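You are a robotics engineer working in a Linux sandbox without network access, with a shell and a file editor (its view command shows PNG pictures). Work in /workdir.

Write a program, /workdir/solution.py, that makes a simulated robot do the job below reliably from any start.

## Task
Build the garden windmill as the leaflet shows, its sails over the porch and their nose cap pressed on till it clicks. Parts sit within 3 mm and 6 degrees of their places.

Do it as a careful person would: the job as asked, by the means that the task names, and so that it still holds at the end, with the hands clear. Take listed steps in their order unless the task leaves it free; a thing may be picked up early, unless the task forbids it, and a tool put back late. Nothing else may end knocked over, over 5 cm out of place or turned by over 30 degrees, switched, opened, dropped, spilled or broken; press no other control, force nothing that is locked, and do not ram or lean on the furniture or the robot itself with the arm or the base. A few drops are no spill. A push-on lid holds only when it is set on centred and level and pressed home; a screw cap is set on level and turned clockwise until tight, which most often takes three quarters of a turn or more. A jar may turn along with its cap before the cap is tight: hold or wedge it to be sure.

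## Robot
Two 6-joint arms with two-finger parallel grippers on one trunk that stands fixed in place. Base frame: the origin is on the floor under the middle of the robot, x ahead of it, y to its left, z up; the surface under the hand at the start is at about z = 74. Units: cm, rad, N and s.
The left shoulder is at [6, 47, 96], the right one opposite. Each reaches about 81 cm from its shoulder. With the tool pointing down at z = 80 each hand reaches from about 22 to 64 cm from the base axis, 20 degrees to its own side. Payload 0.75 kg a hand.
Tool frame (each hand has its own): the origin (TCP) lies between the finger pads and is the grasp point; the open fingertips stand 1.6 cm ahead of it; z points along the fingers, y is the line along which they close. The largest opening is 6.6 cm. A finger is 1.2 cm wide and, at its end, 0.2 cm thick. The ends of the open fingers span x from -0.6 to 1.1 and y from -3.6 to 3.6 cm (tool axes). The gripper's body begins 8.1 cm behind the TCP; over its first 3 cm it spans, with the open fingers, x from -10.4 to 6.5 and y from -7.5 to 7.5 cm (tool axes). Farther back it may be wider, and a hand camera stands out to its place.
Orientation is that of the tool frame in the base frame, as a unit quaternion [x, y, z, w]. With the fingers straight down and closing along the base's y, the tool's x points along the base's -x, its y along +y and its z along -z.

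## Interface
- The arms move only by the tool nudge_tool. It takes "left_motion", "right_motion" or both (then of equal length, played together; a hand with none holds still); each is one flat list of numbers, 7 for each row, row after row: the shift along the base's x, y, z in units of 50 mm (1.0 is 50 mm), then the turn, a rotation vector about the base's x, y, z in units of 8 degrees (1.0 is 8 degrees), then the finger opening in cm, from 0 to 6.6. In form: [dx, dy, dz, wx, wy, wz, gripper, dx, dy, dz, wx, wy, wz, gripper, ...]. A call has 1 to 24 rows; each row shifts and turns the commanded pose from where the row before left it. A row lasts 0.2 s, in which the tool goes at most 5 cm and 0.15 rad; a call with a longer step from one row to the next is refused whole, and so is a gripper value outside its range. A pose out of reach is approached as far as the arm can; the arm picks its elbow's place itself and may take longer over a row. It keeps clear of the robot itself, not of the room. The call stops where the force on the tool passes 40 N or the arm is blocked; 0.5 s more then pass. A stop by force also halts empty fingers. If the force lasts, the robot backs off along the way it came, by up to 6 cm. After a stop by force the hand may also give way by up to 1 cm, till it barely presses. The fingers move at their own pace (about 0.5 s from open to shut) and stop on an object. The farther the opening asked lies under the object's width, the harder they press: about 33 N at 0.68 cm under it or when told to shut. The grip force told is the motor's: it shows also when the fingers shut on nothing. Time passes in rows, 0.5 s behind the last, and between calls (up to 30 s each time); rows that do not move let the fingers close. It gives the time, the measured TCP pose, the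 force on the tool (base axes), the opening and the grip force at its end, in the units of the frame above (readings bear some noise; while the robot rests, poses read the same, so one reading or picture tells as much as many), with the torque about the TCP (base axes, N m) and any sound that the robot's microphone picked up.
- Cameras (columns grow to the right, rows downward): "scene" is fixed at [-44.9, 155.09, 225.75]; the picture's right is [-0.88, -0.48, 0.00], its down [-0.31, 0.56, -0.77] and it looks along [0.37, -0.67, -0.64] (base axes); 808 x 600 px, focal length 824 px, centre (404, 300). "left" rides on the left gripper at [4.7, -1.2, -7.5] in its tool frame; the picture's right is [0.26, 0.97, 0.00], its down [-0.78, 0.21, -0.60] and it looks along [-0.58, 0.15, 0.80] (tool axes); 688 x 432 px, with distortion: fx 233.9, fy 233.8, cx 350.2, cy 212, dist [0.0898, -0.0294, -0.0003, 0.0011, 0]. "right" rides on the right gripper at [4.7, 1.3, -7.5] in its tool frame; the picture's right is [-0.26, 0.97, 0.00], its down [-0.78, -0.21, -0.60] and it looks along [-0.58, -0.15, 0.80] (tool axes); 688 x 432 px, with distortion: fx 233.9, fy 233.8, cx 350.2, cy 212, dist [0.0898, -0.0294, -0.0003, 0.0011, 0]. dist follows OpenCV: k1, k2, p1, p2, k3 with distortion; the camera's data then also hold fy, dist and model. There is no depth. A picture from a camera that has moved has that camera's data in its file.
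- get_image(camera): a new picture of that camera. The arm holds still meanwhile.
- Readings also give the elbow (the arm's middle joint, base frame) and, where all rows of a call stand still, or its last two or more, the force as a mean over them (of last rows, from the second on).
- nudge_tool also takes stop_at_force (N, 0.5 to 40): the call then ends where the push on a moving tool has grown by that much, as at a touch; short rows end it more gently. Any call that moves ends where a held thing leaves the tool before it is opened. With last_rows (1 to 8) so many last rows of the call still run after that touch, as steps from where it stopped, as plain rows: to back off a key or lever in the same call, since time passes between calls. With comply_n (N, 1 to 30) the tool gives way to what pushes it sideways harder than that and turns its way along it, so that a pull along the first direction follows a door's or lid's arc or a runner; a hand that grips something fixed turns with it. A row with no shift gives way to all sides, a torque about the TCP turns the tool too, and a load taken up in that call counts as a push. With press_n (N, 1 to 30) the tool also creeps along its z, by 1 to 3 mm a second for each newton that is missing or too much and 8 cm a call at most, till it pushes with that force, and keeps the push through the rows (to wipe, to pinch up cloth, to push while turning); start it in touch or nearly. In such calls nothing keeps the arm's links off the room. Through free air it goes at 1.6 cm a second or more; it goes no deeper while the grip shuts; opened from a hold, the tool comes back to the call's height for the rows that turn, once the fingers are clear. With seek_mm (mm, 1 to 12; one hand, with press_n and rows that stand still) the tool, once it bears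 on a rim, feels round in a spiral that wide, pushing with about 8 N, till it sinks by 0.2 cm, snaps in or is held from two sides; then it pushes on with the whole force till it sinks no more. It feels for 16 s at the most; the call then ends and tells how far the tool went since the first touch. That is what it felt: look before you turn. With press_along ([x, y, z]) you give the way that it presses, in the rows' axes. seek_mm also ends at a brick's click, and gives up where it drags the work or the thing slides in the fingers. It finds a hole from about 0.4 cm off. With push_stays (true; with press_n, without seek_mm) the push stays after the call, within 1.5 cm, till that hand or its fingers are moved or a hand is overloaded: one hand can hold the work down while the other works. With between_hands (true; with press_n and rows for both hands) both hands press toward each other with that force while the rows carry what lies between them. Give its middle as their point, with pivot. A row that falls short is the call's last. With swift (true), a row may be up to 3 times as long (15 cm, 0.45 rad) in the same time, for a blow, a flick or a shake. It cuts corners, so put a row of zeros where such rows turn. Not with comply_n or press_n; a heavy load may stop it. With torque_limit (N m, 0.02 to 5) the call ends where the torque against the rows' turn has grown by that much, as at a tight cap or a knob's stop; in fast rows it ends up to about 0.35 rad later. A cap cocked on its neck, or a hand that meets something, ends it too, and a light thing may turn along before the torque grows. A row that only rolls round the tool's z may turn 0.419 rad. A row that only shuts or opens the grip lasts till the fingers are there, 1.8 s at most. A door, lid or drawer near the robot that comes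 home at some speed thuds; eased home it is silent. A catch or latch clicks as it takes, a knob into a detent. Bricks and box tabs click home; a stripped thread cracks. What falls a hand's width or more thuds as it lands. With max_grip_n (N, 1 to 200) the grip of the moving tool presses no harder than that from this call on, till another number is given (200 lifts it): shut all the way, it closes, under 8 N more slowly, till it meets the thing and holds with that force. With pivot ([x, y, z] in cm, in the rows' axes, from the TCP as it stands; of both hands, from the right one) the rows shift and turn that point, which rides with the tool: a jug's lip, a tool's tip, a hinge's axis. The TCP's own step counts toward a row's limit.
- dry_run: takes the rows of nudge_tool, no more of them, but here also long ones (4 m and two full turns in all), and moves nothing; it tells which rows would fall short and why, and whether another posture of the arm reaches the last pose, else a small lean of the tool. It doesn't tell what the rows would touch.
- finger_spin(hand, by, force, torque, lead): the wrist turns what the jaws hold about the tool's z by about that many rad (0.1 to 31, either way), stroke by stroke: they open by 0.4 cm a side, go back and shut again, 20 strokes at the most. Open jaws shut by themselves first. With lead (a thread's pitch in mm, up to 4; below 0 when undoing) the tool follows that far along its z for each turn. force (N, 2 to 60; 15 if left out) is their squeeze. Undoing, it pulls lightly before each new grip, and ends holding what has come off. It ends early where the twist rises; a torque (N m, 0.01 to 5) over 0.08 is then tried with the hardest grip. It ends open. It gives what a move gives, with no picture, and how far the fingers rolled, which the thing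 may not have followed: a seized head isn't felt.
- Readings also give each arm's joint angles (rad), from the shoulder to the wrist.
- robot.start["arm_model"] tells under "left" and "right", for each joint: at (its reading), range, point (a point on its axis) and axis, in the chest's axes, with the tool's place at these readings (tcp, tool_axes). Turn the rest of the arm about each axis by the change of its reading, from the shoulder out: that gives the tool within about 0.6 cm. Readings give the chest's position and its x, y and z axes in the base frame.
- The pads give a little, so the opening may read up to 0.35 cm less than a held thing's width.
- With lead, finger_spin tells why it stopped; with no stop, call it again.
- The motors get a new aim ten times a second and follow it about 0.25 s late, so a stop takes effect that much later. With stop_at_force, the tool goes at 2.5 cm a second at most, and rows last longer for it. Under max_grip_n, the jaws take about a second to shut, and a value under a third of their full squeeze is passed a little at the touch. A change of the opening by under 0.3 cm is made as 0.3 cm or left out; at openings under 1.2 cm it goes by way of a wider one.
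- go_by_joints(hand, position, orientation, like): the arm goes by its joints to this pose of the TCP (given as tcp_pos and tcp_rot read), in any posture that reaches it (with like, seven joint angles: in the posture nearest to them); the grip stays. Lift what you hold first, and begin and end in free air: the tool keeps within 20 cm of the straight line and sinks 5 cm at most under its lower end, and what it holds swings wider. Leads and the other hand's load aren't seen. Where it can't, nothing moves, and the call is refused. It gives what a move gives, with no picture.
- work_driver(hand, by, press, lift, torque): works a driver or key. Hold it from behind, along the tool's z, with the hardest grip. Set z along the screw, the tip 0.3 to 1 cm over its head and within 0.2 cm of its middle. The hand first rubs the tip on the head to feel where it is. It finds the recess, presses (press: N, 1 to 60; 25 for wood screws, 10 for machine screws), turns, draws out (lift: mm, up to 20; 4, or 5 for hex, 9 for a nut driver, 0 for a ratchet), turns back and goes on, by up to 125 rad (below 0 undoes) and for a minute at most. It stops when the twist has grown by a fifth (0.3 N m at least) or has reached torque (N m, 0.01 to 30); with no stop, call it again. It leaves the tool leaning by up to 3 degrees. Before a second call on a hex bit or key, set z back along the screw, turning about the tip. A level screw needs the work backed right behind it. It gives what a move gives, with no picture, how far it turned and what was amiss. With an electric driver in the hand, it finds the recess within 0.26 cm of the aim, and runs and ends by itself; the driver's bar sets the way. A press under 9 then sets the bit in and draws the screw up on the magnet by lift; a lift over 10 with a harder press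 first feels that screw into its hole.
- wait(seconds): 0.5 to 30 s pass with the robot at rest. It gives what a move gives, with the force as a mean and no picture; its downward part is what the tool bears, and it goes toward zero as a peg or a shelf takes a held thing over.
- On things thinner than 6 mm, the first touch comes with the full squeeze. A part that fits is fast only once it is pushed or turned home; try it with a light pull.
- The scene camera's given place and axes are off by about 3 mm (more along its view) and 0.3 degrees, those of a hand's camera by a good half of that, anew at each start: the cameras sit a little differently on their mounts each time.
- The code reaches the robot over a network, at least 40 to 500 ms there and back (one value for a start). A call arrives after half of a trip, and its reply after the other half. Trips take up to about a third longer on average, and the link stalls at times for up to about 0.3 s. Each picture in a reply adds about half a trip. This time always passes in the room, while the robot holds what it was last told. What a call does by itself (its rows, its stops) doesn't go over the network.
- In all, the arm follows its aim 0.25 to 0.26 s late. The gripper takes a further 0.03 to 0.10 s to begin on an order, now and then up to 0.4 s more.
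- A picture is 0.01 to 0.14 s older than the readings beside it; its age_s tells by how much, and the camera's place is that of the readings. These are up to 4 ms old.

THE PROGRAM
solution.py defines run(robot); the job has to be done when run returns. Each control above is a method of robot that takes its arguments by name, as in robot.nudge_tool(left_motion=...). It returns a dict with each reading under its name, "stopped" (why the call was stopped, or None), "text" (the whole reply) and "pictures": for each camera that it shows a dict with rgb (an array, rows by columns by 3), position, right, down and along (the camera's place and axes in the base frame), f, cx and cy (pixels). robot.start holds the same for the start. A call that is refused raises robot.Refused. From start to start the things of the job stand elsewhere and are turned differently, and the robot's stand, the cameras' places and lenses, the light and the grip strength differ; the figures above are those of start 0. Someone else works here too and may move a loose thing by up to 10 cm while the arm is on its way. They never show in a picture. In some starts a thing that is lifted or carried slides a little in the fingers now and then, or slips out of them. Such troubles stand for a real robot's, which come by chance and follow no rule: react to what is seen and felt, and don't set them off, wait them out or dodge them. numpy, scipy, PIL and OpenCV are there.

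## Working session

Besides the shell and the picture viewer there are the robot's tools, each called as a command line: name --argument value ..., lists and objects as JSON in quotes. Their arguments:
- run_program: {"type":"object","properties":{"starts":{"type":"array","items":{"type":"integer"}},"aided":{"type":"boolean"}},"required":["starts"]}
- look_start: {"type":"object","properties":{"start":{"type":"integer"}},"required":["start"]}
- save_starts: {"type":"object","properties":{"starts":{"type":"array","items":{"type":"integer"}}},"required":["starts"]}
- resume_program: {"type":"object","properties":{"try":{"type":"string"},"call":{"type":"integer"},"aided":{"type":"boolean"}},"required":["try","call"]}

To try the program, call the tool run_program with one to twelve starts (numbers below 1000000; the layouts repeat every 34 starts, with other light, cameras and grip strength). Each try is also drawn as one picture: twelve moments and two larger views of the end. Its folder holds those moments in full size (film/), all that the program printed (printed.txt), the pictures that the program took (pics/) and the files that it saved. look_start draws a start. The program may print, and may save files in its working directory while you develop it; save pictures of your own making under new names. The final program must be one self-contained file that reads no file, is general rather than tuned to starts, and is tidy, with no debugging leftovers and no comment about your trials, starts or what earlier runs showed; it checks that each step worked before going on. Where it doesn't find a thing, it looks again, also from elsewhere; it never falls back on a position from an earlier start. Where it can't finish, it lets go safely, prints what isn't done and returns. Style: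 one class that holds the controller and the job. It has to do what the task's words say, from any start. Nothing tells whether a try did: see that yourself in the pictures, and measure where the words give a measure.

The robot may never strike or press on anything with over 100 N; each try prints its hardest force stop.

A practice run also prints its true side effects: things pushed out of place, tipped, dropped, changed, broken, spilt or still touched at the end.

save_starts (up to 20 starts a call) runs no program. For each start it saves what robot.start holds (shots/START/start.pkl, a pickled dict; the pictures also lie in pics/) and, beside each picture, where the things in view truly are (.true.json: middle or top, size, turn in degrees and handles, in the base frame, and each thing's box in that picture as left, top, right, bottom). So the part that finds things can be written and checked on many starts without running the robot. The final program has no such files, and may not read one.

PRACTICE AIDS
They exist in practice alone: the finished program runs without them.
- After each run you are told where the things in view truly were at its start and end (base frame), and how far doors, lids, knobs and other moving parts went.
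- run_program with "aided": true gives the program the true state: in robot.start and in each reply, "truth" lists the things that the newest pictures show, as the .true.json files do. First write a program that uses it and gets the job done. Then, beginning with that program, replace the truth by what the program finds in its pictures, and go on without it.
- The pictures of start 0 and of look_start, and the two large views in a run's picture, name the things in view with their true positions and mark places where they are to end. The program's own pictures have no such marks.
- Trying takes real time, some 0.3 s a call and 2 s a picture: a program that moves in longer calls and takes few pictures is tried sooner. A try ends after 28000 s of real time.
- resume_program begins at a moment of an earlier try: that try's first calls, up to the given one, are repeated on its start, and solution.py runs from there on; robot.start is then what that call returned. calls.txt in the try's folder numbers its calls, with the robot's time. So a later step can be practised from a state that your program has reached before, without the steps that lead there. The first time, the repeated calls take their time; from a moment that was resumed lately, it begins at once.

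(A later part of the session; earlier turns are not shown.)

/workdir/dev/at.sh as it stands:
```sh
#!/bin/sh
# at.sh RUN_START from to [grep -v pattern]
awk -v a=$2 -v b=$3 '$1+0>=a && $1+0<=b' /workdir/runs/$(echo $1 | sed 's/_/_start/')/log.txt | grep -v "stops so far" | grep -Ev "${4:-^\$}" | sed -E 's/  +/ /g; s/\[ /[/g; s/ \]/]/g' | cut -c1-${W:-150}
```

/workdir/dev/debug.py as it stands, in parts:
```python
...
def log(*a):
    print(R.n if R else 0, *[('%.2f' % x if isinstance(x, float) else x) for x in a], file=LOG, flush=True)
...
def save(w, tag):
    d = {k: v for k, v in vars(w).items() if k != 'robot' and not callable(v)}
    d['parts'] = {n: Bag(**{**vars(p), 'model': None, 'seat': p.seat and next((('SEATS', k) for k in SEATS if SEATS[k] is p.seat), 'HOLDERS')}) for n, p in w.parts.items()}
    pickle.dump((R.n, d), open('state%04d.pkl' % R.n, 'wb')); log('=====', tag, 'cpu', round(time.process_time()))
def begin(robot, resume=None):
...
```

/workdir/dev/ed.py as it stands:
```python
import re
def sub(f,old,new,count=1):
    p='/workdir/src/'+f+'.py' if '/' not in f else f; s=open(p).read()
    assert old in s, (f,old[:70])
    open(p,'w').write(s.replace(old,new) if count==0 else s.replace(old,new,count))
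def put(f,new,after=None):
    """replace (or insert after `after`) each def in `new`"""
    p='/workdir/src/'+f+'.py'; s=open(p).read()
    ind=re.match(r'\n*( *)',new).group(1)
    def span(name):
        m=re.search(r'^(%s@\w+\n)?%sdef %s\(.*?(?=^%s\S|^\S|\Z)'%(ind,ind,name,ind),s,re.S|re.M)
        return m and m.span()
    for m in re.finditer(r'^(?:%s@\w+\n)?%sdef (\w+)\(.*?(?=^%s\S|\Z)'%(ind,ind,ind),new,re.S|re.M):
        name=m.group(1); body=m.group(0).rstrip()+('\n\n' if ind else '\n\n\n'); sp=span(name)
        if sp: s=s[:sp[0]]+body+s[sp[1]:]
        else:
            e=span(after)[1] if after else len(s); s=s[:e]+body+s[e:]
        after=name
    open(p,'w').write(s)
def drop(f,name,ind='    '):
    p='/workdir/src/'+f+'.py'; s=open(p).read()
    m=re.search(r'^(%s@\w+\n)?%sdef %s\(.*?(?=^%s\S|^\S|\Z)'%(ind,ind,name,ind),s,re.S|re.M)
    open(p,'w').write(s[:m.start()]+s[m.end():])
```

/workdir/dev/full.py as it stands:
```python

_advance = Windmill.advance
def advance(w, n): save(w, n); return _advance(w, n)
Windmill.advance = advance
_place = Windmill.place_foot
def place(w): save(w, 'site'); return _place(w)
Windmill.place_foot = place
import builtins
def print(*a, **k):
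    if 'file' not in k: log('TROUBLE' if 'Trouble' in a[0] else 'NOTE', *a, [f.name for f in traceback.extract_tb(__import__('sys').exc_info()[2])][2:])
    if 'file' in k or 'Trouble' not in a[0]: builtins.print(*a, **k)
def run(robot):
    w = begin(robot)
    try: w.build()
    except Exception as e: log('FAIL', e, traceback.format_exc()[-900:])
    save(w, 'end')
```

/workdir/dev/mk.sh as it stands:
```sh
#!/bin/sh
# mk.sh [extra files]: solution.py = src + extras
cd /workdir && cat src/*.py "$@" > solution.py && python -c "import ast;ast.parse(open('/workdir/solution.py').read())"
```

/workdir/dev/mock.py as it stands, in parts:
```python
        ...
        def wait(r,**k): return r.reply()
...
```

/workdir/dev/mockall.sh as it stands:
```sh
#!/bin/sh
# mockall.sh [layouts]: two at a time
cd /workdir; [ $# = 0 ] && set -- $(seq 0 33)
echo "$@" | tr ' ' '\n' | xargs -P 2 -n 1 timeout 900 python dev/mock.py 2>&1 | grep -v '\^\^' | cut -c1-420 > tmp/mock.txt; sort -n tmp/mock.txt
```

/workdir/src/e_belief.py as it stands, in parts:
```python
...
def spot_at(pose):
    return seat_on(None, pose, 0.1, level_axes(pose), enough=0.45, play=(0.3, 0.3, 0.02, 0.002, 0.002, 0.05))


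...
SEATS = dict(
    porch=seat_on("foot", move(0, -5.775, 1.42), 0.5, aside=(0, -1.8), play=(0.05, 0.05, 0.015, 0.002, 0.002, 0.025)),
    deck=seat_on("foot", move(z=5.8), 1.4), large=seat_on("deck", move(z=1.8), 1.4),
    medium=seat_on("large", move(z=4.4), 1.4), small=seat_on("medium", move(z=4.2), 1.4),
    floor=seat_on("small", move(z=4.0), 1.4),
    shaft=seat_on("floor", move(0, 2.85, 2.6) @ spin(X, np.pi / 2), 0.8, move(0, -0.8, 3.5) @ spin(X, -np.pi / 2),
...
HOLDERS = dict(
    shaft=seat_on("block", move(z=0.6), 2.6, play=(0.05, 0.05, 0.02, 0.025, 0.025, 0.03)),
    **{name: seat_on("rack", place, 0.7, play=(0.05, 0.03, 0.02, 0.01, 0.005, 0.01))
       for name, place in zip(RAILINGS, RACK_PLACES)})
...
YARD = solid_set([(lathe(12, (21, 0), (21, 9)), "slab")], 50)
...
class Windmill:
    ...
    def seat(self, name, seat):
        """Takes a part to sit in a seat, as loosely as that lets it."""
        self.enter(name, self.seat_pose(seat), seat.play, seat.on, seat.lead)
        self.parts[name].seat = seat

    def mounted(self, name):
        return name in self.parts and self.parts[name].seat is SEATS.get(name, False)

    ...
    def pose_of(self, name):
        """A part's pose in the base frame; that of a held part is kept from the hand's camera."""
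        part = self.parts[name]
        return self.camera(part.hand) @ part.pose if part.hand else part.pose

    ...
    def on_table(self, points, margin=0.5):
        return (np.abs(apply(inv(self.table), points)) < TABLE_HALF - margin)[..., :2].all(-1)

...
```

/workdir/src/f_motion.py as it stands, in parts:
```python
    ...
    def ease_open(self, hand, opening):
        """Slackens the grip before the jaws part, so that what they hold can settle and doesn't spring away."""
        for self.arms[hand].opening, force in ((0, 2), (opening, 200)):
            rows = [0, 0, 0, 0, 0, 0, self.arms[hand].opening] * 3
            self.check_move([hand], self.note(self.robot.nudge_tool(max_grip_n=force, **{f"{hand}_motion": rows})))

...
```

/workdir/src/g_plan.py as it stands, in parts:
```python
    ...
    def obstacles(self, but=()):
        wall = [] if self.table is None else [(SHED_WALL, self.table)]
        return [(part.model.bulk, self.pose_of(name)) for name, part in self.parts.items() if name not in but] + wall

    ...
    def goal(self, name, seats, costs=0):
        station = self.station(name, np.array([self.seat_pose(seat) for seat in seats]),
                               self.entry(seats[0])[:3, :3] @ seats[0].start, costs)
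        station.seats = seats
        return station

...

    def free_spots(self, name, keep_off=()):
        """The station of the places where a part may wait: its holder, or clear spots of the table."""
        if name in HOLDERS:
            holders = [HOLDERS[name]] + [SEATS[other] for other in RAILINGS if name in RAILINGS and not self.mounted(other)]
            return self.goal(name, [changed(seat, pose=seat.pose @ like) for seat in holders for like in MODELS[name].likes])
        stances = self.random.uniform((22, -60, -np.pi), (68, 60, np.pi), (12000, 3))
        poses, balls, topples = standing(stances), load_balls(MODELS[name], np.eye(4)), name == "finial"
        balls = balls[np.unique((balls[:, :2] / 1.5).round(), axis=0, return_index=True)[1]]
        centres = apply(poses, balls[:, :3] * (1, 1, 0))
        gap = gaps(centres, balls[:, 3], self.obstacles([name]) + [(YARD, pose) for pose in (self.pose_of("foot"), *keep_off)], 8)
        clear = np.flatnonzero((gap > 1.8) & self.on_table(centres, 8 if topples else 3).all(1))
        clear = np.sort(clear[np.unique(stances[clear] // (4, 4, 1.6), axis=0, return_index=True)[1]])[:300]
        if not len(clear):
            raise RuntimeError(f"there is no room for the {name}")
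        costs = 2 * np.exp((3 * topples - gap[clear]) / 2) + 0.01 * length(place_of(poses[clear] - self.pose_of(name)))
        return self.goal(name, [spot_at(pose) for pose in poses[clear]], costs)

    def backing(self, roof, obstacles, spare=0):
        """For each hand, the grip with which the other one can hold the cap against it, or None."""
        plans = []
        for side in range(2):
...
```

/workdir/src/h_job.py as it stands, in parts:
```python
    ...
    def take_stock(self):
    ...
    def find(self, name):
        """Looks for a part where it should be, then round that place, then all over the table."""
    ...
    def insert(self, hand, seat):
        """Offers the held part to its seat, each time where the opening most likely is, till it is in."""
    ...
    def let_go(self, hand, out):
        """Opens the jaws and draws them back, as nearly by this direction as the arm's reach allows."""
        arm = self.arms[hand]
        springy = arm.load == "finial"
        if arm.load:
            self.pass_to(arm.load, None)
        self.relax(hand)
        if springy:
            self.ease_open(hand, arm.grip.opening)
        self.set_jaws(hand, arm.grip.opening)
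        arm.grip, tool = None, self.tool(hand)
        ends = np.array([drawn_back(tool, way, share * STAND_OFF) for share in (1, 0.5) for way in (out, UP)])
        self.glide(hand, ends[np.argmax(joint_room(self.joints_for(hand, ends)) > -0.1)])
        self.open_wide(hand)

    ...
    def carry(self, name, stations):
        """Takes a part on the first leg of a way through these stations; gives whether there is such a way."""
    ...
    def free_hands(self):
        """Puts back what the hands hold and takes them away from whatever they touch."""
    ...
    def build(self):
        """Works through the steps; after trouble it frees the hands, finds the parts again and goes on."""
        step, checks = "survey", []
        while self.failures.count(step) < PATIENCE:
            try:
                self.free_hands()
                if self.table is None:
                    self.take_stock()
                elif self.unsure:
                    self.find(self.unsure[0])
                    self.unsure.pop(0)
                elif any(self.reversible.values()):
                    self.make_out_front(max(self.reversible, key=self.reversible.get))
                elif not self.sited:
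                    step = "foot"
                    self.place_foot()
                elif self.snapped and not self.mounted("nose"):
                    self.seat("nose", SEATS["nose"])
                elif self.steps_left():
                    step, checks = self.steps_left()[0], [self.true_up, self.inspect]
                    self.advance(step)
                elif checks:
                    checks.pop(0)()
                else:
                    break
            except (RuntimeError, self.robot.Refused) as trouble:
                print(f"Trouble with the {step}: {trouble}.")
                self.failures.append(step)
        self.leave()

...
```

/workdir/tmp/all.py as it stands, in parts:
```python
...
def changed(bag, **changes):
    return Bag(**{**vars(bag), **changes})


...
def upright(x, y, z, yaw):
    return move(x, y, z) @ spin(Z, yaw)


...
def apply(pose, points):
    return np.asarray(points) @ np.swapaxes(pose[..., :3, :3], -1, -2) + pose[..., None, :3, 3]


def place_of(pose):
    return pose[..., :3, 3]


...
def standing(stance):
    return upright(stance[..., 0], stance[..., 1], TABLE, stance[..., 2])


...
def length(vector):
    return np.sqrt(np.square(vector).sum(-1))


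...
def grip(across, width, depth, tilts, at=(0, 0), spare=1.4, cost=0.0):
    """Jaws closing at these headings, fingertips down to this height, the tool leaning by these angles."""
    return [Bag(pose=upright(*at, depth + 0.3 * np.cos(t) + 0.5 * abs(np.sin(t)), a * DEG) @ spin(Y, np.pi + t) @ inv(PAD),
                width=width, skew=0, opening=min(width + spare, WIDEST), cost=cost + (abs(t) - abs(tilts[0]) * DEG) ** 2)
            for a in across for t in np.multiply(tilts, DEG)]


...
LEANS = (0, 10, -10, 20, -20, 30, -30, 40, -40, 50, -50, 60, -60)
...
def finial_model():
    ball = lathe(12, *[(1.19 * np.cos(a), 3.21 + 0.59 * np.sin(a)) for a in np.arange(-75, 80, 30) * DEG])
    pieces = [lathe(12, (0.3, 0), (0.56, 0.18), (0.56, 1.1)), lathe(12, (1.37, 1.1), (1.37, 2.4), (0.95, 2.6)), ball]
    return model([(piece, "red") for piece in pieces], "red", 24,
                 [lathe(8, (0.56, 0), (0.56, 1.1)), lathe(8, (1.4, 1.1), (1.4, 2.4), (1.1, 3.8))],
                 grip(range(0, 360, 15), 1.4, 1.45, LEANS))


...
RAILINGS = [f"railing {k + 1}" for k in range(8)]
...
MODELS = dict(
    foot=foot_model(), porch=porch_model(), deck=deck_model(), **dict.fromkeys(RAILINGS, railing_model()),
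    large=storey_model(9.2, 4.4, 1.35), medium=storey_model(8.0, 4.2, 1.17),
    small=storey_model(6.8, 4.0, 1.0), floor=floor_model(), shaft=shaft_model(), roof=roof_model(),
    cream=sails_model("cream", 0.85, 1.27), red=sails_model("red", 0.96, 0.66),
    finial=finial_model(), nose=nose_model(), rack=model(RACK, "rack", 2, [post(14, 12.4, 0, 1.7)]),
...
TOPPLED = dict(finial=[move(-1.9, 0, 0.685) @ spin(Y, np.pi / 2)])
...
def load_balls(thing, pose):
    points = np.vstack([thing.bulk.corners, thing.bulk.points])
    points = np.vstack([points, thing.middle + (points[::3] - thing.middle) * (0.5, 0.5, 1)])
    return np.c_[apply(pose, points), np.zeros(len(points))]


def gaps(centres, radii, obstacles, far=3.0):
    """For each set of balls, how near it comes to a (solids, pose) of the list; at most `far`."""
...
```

```bash
cd /workdir && python - <<'E'
import sys; sys.path.insert(0,'dev')
from ed import *
drop('f_motion','ease_open')
sub('h_job','''        springy = arm.load == "finial"
''','')
sub('h_job','''        if springy:
            self.ease_open(hand, arm.grip.opening)
''','')
sub('b_models','grip(range(0, 360, 15), 1.4, 1.45, LEANS))','grip(range(0, 360, 15), 1.4, 1.45, LEANS + (75, -75, 90, -90)))')
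put('g_plan','''
    def free_spots(self, name, keep_off=()):
        """The station of the places where a part may wait: its holder, or clear spots of the table, best upright."""
        if name in HOLDERS:
            holders = [HOLDERS[name]] + [SEATS[other] for other in RAILINGS if name in RAILINGS and not self.mounted(other)]
            return self.goal(name, [changed(seat, pose=seat.pose @ like) for seat in holders for like in MODELS[name].likes])
        rests, rolls = np.array([np.eye(4), *TOPPLED.get(name, [])]), name == "finial"
        stances = self.random.uniform((22, -60, -np.pi), (68, 60, np.pi), (12000, 3))
        balls = np.vstack([load_balls(MODELS[name], rest) for rest in rests])
        balls = balls[np.unique((balls[:, :2] / 1.5).round(), axis=0, return_index=True)[1]]
        centres = apply(standing(stances), balls[:, :3] * (1, 1, 0))
        gap = gaps(centres, balls[:, 3], self.obstacles([name]) + [(YARD, pose) for pose in (self.pose_of("foot"), *keep_off)], 6)
        clear = np.flatnonzero((gap > 1.8) & self.on_table(centres, 8 if rolls else 3).all(1))
        clear = np.sort(clear[np.unique(stances[clear] // (4, 4, 1.6), axis=0, return_index=True)[1]])[:300]
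        if not len(clear):
            raise RuntimeError(f"there is no room for the {name}")
        poses = standing(stances[clear]) @ rests[clear % len(rests)]
        costs = 2 * np.exp(rolls - gap[clear] / 2) + 0.01 * length(place_of(poses - self.pose_of(name))) + 2 * (1 - poses[:, Z, Z])
        return self.goal(name, [spot_at(pose) for pose in poses], costs)
''')
sub('h_job','''            except (RuntimeError, self.robot.Refused) as trouble:
                print(f"Trouble with''','''            except Exception as trouble:
                print(f"Trouble with''')
sub('h_job','''            except (RuntimeError, self.robot.Refused) as trouble:
                print(f"Trouble in''','''            except Exception as trouble:
                print(f"Trouble in''')
E
sed -i "/max_grip_n/d" dev/debug.py
cat > dev/x_release.py <<'E'
def run(robot):
    w = begin(robot)
    try:
        w.take_stock()
        for k in range(6):
            try:
                w.free_hands()
                while w.unsure: w.find(w.unsure[0]); w.unsure.pop(0)
                log('EXP from', place_of(w.pose_of('finial')), w.pose_of('finial')[Z, Z]); save(w, 'x')
                spots = w.free_spots('finial'); spots.table[:, spots.poses[:, Z, Z] > 0.5] = np.inf
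                log('EXP ok', w.carry('finial', [spots])); R.wait(seconds=20)
            except RuntimeError as e: log('EXP trouble', e)
    except Exception as e: log('FAIL', e, traceback.format_exc()[-900:])
E
dev/mk.sh dev/debug.py dev/x_release.py; W=150 dev/at.sh 040_80 1043 1116 cand | head -40
```

```text
1043 look left red:43 roo:50 dec:36 flo:43 cre:61 med:59 lar:62 rai3:65 rai8:46 rai7:56 rai4:66
1043 left nose True [0. 0.02 0.03 -0. -0. -0.]
1043 ===== finial cpu 138
1043 plan finial to roof skew 0.00 right 0.37 1.40 0.50
1046 look right blo:82 fin:54
1050 look right blo:81 fin:53
1050 at grip [0.07 -0.02 -0.02 0.01 0.01 -0.]
1053 look right blo:61 fin:36
1053 held 1.24 [-0.03 0.01 -0.02 0.01 -0. 0.]
1057 look right red:40 dec:35 roo:52 cre:60 rac:52 nos:67 rai2:52 rai3:66 rai4:57 rai6:71 rai7:55 fin:48
1061 look right red:42 roo:47 dec:31 cre:58 rac:53 nos:67 rai2:68 rai4:53 rai3:62 rai6:65 rai7:53 fin:48
1061 hover [0. 0. 1.35] [-0.06 0.03 1.33 0. -0. 0.] [0.03 0. 0.06]
1062 lower [0.12 0.04 1.04 0. -0. -0.] [-0. 0. 0.]
1063 lower [0.09 -0.04 0.86 0. -0. -0.] [-0. 0. 0.]
1064 lower [-0.02 -0.03 0.51 -0. -0. -0.] [-0. 0. 0.]
1065 lower [-0.06 -0.06 0.16 -0. 0. 0.] [-0. 0. 0.]
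1066 lower [-0.06 -0.04 0.04 -0. 0. 0.] [-0. 0. 0.]
1067 lower [-0.01 -0.1 -0.16 -0. -0. -0.] [-0. 0. 0.]
1068 look right red:41 roo:51 dec:32 cre:54 rac:49 nos:70 rai3:59 rai7:54 rai6:64 fin:56
1070 NOTE heard: thud, thud
1073 look right cre:32 red:46 dec:37 roo:55 foo:39 rac:50 lar:38 rai8:51 rai3:60 rai6:75 rai7:72 fin:4
1073 left finial False [0. 0. 0. -0. 0. 0.]
1077 look left cre:44 red:50 roo:48 fin:7
1079 look left cre:39 dec:26 rac:52 roo:57 foo:29 red:34 flo:47 lar:62 med:52 sma:69 rai5:52 rai4:56 rai8:56 fin:3
1079 review finial -2
1079 TROUBLE Trouble with the finial: the finial does not sit right. ['advance', '<genexpr>', 'carry', 'deliver', 'confirm']
1081 look left cre:29 red:41 roo:47 flo:57 nos:67 fin:5
1084 look left cre:53 roo:40 dec:31 rac:56 flo:45 red:36 lar:65 nos:55 rai5:49 rai1:64 rai6:58 rai4:65 fin:6
1084 review finial -2
1116 ===== finial cpu 150
1116 TROUBLE Trouble with the finial: no hand can take the finial to its place. ['advance']
1116 ===== finial cpu 151
1116 TROUBLE Trouble with the finial: no hand can take the finial to its place. ['advance']
1116 ===== finial cpu 153
1116 TROUBLE Trouble with the finial: no hand can take the finial to its place. ['advance']
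1116 ===== finial cpu 155
1116 TROUBLE Trouble with the finial: no hand can take the finial to its place. ['advance']
1116 ===== finial cpu 156
1116 TROUBLE Trouble with the finial: no hand can take the finial to its place. ['advance']
1116 ===== finial cpu 158
```

run_program --starts '[62,28]'

```text
start 62: the program ran to its end; ended at 340 s after 173 calls; force stops 0; side effects: none; picture: runs/044_start62/film.png
truly, at the start (base frame, cm): windmill foot middle [36.1, -10.9, 77.6], turned 1.0 degrees; porch middle [41.2, 0.7, 75.9], turned -57.0 degrees; stage deck middle [52.7, 9.7, 75.6], turned -88.0 degrees; white railing middle [26.5, 17.4, 76.6], turned -88.0 degrees; white railing middle [26.7, 10.4, 76.6], turned -88.0 degrees; white railing middle [29.9, 17.5, 76.6], turned -88.0 degrees; white railing middle [30.1, 10.5, 76.6], turned -88.0 degrees; white railing middle [33.3, 17.6, 76.6], turned -88.0 degrees; white railing middle [33.5, 10.6, 76.6], turned -88.0 degrees; white railing middle [36.7, 17.7, 76.6], turned -88.0 degrees; white railing middle [36.9, 10.7, 76.6], turned -88.0 degrees; large thatched storey middle [58.7, 26.8, 76.9], turned -157.0 degrees; medium thatched storey middle [42.7, 31.0, 76.8], turned -57.0 degrees; small thatched storey middle [29.7, 28.4, 76.7], turned -113.0 degrees; green cap floor middle [33.5, -24.2, 75.3], turned -88.0 degrees; windshaft middle [34.6, -45.7, 80.0], turned -107.0 degrees
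truly, at the end (base frame, cm): windmill foot middle [36.1, -10.9, 77.6], turned 1.0 degrees; porch middle [41.2, 0.7, 75.9], turned -57.0 degrees; stage deck middle [52.7, 9.7, 75.6], turned -88.0 degrees; white railing middle [26.5, 17.4, 76.6], turned -88.0 degrees; white railing middle [26.7, 10.4, 76.6], turned -88.0 degrees; white railing middle [29.9, 17.5, 76.6], turned -88.0 degrees; white railing middle [30.1, 10.5, 76.6], turned -88.0 degrees; white railing middle [33.3, 17.6, 76.6], turned -88.0 degrees; white railing middle [33.5, 10.6, 76.6], turned -88.0 degrees; white railing middle [36.7, 17.7, 76.6], turned -88.0 degrees; white railing middle [36.9, 10.7, 76.6], turned -88.0 degrees; large thatched storey middle [58.7, 26.8, 76.9], turned -157.0 degrees; medium thatched storey middle [42.7, 31.0, 76.8], turned -57.0 degrees; small thatched storey middle [29.7, 28.4, 76.7], turned -113.0 degrees; green cap floor middle [33.5, -24.2, 75.3], turned -88.0 degrees; windshaft middle [34.6, -45.7, 80.0], turned -107.0 degrees

start 28: the program ran to its end; ended at 350 s after 165 calls; force stops 0; side effects: none; picture: runs/044_start28/film.png
truly, at the start (base frame, cm): windmill foot middle [36.1, -10.9, 77.6], turned 1.0 degrees; porch middle [41.2, 0.7, 75.9], turned -57.0 degrees; stage deck middle [52.7, 9.7, 75.6], turned -88.0 degrees; white railing middle [26.5, 17.4, 76.6], turned -88.0 degrees; white railing middle [26.7, 10.4, 76.6], turned -88.0 degrees; white railing middle [29.9, 17.5, 76.6], turned -88.0 degrees; white railing middle [30.1, 10.5, 76.6], turned -88.0 degrees; white railing middle [33.3, 17.6, 76.6], turned -88.0 degrees; white railing middle [33.5, 10.6, 76.6], turned -88.0 degrees; white railing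 middle [36.7, 17.7, 76.6], turned -88.0 degrees; white railing middle [36.9, 10.7, 76.6], turned -88.0 degrees; large thatched storey middle [58.7, 26.8, 76.9], turned -157.0 degrees; medium thatched storey middle [42.7, 31.0, 76.8], turned -57.0 degrees; small thatched storey middle [29.7, 28.4, 76.7], turned -113.0 degrees; green cap floor middle [33.5, -24.2, 75.3], turned -88.0 degrees; windshaft middle [34.6, -45.7, 80.0], turned -107.0 degrees
truly, at the end (base frame, cm): windmill foot middle [36.1, -10.9, 77.6], turned 1.0 degrees; porch middle [41.2, 0.7, 75.9], turned -57.0 degrees; stage deck middle [52.7, 9.7, 75.6], turned -88.0 degrees; white railing middle [26.5, 17.4, 76.6], turned -88.0 degrees; white railing middle [26.7, 10.4, 76.6], turned -88.0 degrees; white railing middle [29.9, 17.5, 76.6], turned -88.0 degrees; white railing middle [30.1, 10.5, 76.6], turned -88.0 degrees; white railing middle [33.3, 17.6, 76.6], turned -88.0 degrees; white railing middle [33.5, 10.6, 76.6], turned -88.0 degrees; white railing middle [36.7, 17.7, 76.6], turned -88.0 degrees; white railing middle [36.9, 10.7, 76.6], turned -88.0 degrees; large thatched storey middle [58.7, 26.8, 76.9], turned -157.0 degrees; medium thatched storey middle [42.7, 31.0, 76.8], turned -57.0 degrees; small thatched storey middle [29.7, 28.4, 76.7], turned -113.0 degrees; green cap floor middle [33.5, -24.2, 75.3], turned -88.0 degrees; windshaft middle [34.6, -45.7, 80.0], turned -107.0 degrees
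```

```bash
cd /workdir && for s in 62 28; do echo == $s; grep -E "EXP|FAIL|NOTE|left finial|plan|upset" runs/044_start$s/log.txt | cut -c1-100; done; echo; for f in runs/03[6-9]*/log.txt runs/04[01]*/log.txt; do awk '/plan finial to roof/{p=1} p&&/ lower /{l=$0} p&&/left finial/{print l; p=0}' $f; done | sed 's/.*lower \[ *//; s/\].*//' | awk '{printf "%s %s %s | ", $1,$2,$3}'
```

```text
== 62
26 EXP from [ 42.71 -37.67  75.04] -0.00
26 plan finial to None skew 0.00 right 4.28 1.40 0.97
49 left finial True [ 0.01  0.05 -0.05  0.   -0.    0.  ]
49 EXP ok True
50 EXP from [ 48.26 -55.8   74.63] -0.00
50 plan finial to None skew 0.00 right 3.56 1.40 -0.87
75 left finial True [0.02 0.07 0.01 0.01 0.   0.01]
75 EXP ok True
76 EXP from [ 37.89 -56.01  74.69] -0.01
76 plan finial to None skew 0.00 right 3.38 1.40 0.77
101 left finial True [ 0.22  0.13 -0.07 -0.    0.    0.  ]
101 EXP ok True
102 EXP from [ 49.52 -51.81  74.61] 0.00
102 plan finial to None skew 0.00 right 3.67 1.40 -0.87
112 upset finial 1 [-0.07  0.03 -0.14  0.01  0.04  0.01] 14.06
125 left finial True [ 0.01  0.05 -0.03  0.   -0.    0.02]
125 EXP ok True
126 EXP from [ 50.36 -54.14  74.66] -0.00
126 plan finial to None skew 0.00 right 3.55 1.40 -0.87
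149 left finial True [ 0.03 -0.1  -0.03 -0.01  0.   -0.  ]
149 EXP ok True
150 EXP from [ 40.63 -58.43  74.66] -0.01
150 plan finial to None skew 0.00 right 3.44 1.40 -0.87
172 left finial True [ 0.05  0.02 -0.03 -0.01  0.   -0.  ]
172 EXP ok True
== 28
26 EXP from [ 42.49 -37.68  75.03] -0.00
26 plan finial to None skew 0.00 right 4.27 1.40 -0.97
49 left finial True [-0.02  0.13 -0.07 -0.   -0.   -0.01]
49 EXP ok True
50 EXP from [ 44.1  -53.48  74.61] 0.00
50 plan finial to None skew 0.00 right 4.09 1.40 -0.97
72 left finial True [-0.01  0.04 -0.08 -0.   -0.    0.  ]
72 EXP ok True
73 EXP from [ 42.98 -54.4   74.6 ] 0.00
73 plan finial to None skew 0.00 right 4.08 1.40 -0.97
95 left finial True [-0.09 -0.07 -0.08  0.    0.    0.  ]
95 EXP ok True
96 EXP from [ 40.83 -56.41  74.6 ] -0.01
96 plan finial to None skew 0.00 right 4.08 1.40 -0.97
118 left finial True [-0.25  0.1  -0.04 -0.    0.   -0.  ]
118 EXP ok True
119 EXP from [ 39.6  -57.35  74.65] -0.00
119 plan finial to None skew 0.00 right 3.45 1.40 -0.87
141 left finial True [-0.21  0.33 -0.07 -0.01  0.01 -0.01]
141 EXP ok True
142 EXP from [ 38.3  -57.71  74.62] -0.01
142 plan finial to None skew 0.00 right 4.04 1.40 -0.97
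164 left finial True [ 0.28  0.04 -0.04 -0.    0.   -0.  ]
164 EXP ok True

0.09 0.02 -0.09 | -0.06 0.07 -0.09 | 0.17 -0.07 -0.11 | -0.04 0.12 -0.06 | 0.13 0.24 -0.13 | -0.05 0.04 -0.03 | 0.07 -0.05 -0. | 0.04 0.11 -0.03 | -0.14 -0.05 -0.06 | -0.03 0.14 -0.07 | -0.02 -0.01 -0.09 | 0.04 0.1 -0.11 | -0.03 0.02 0.01 | 0.06 0.05 -0.05 | -0.03 0.01 0.03 | -0. 0.12 0. | 0.02 0.04 0. | 0.08 -0.03 0.03 | -0.08 -0.04 -0.06 | -0.11 0.09 -0.03 | 0.04 0.04 -0.02 | -0.07 -0. -0.03 | -0.18 -0.11 -0.02 | 0. -0.01 -0. | 0.04 0.05 -0.02 | -0.01 0.04 -0.09 | -0.08 0.04 0.04 | 0.02 0.01 -0.06 | -0.03 0.15 -0.04 | -0.01 0.08 -0.04 | 0.07 0.06 0.01 | -0.11 0. -0.01 | -0. 0.07 -0.07 | -0.02 -0.02 -0.04 | 0.05 0.1 -0.01 | -0.01 -0.1 -0.16 | -0.04 -0.06 -0.04 | -0.08 -0.06 -0.06 | -0.03 0.04 0.16 | -0.04 0.09 0.15 | -0.05 -0. 0.32 | -0.04 0.01 0.23 | -0.01 0.02 0.27 | 0.14 -0.08 0.01 | -0.12 0.07 0.09 | 0.03 -0.03 0.17 | 0.01 0.05 0.29 | -0.08 0.08 -0.05 | 
```

```bash
cd /workdir
cp tmp/mock.txt tmp/mock_old.txt; dev/mk.sh dev/debug.py dev/full.py; dev/mockall.sh > /dev/null; sort -n tmp/mock.txt | cut -c1-250
```

```text
Still running in the background as job /tmp/bash_jobs.1000/ba3fce25ae42 (pid 17685).
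```

```bash
cat /tmp/bash_jobs.1000/ba3fce25ae42/stdout | sed 's/missing \[\] \[\] 0/ok/' | awk '{printf "%s | ", $0} NR%3==0 {print ""}'
```

```text
0 calls 943 71s carries 25 slides 3 ok | 1 calls 987 61s carries 25 slides 4 ok | 2 calls 884 52s carries 22 slides 3 ok | 
3 calls 958 68s carries 25 slides 3 ok | 4 calls 907 58s carries 24 slides 2 ok | 5 calls 908 68s carries 22 slides 4 ok | 
6 calls 921 70s carries 23 slides 3 ok | 7 calls 805 56s carries 21 slides 1 ok | 8 calls 910 53s carries 25 slides 1 ok | 
9 calls 965 67s carries 23 slides 5 ok | 10 calls 844 99s carries 23 slides 1 ok | 11 calls 863 65s carries 24 slides 1 ok | 
12 calls 942 59s carries 25 slides 3 ok | 13 calls 939 83s carries 24 slides 3 ok | 14 calls 872 64s carries 22 slides 3 ok | 
15 calls 886 63s carries 24 slides 1 ok | 16 calls 985 86s carries 24 slides 5 ok | 17 calls 877 52s carries 23 slides 2 ok | 
18 calls 904 64s carries 24 slides 2 ok | 19 calls 888 78s carries 22 slides 3 ok | 20 calls 859 67s carries 24 slides 1 ok | 
21 calls 882 65s carries 22 slides 3 ok | 22 calls 977 92s carries 25 slides 4 ok | 23 calls 898 100s carries 22 slides 4 ok | 
24 calls 946 44s carries 25 slides 3 ok | 25 calls 908 52s carries 22 slides 4 ok | 26 calls 905 44s carries 22 slides 4 ok | 
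27 calls 917 51s carries 23 slides 3 ok | 28 calls 852 57s carries 23 slides 1 ok | 29 calls 851 70s carries 23 slides 1 ok | 
30 calls 874 74s carries 22 slides 3 ok | 31 calls 992 71s carries 25 slides 4 ok | 32 calls 926 49s carries 24 slides 3 ok | 
33 calls 830 70s carries 21 slides 3 ok | 
```

```bash
cd /workdir && rm -rf tmp/src045 && cp -r src tmp/src045 && df -h . | tail -1
```

```text
/dev/vda        252G   60G   22G  74% /
```

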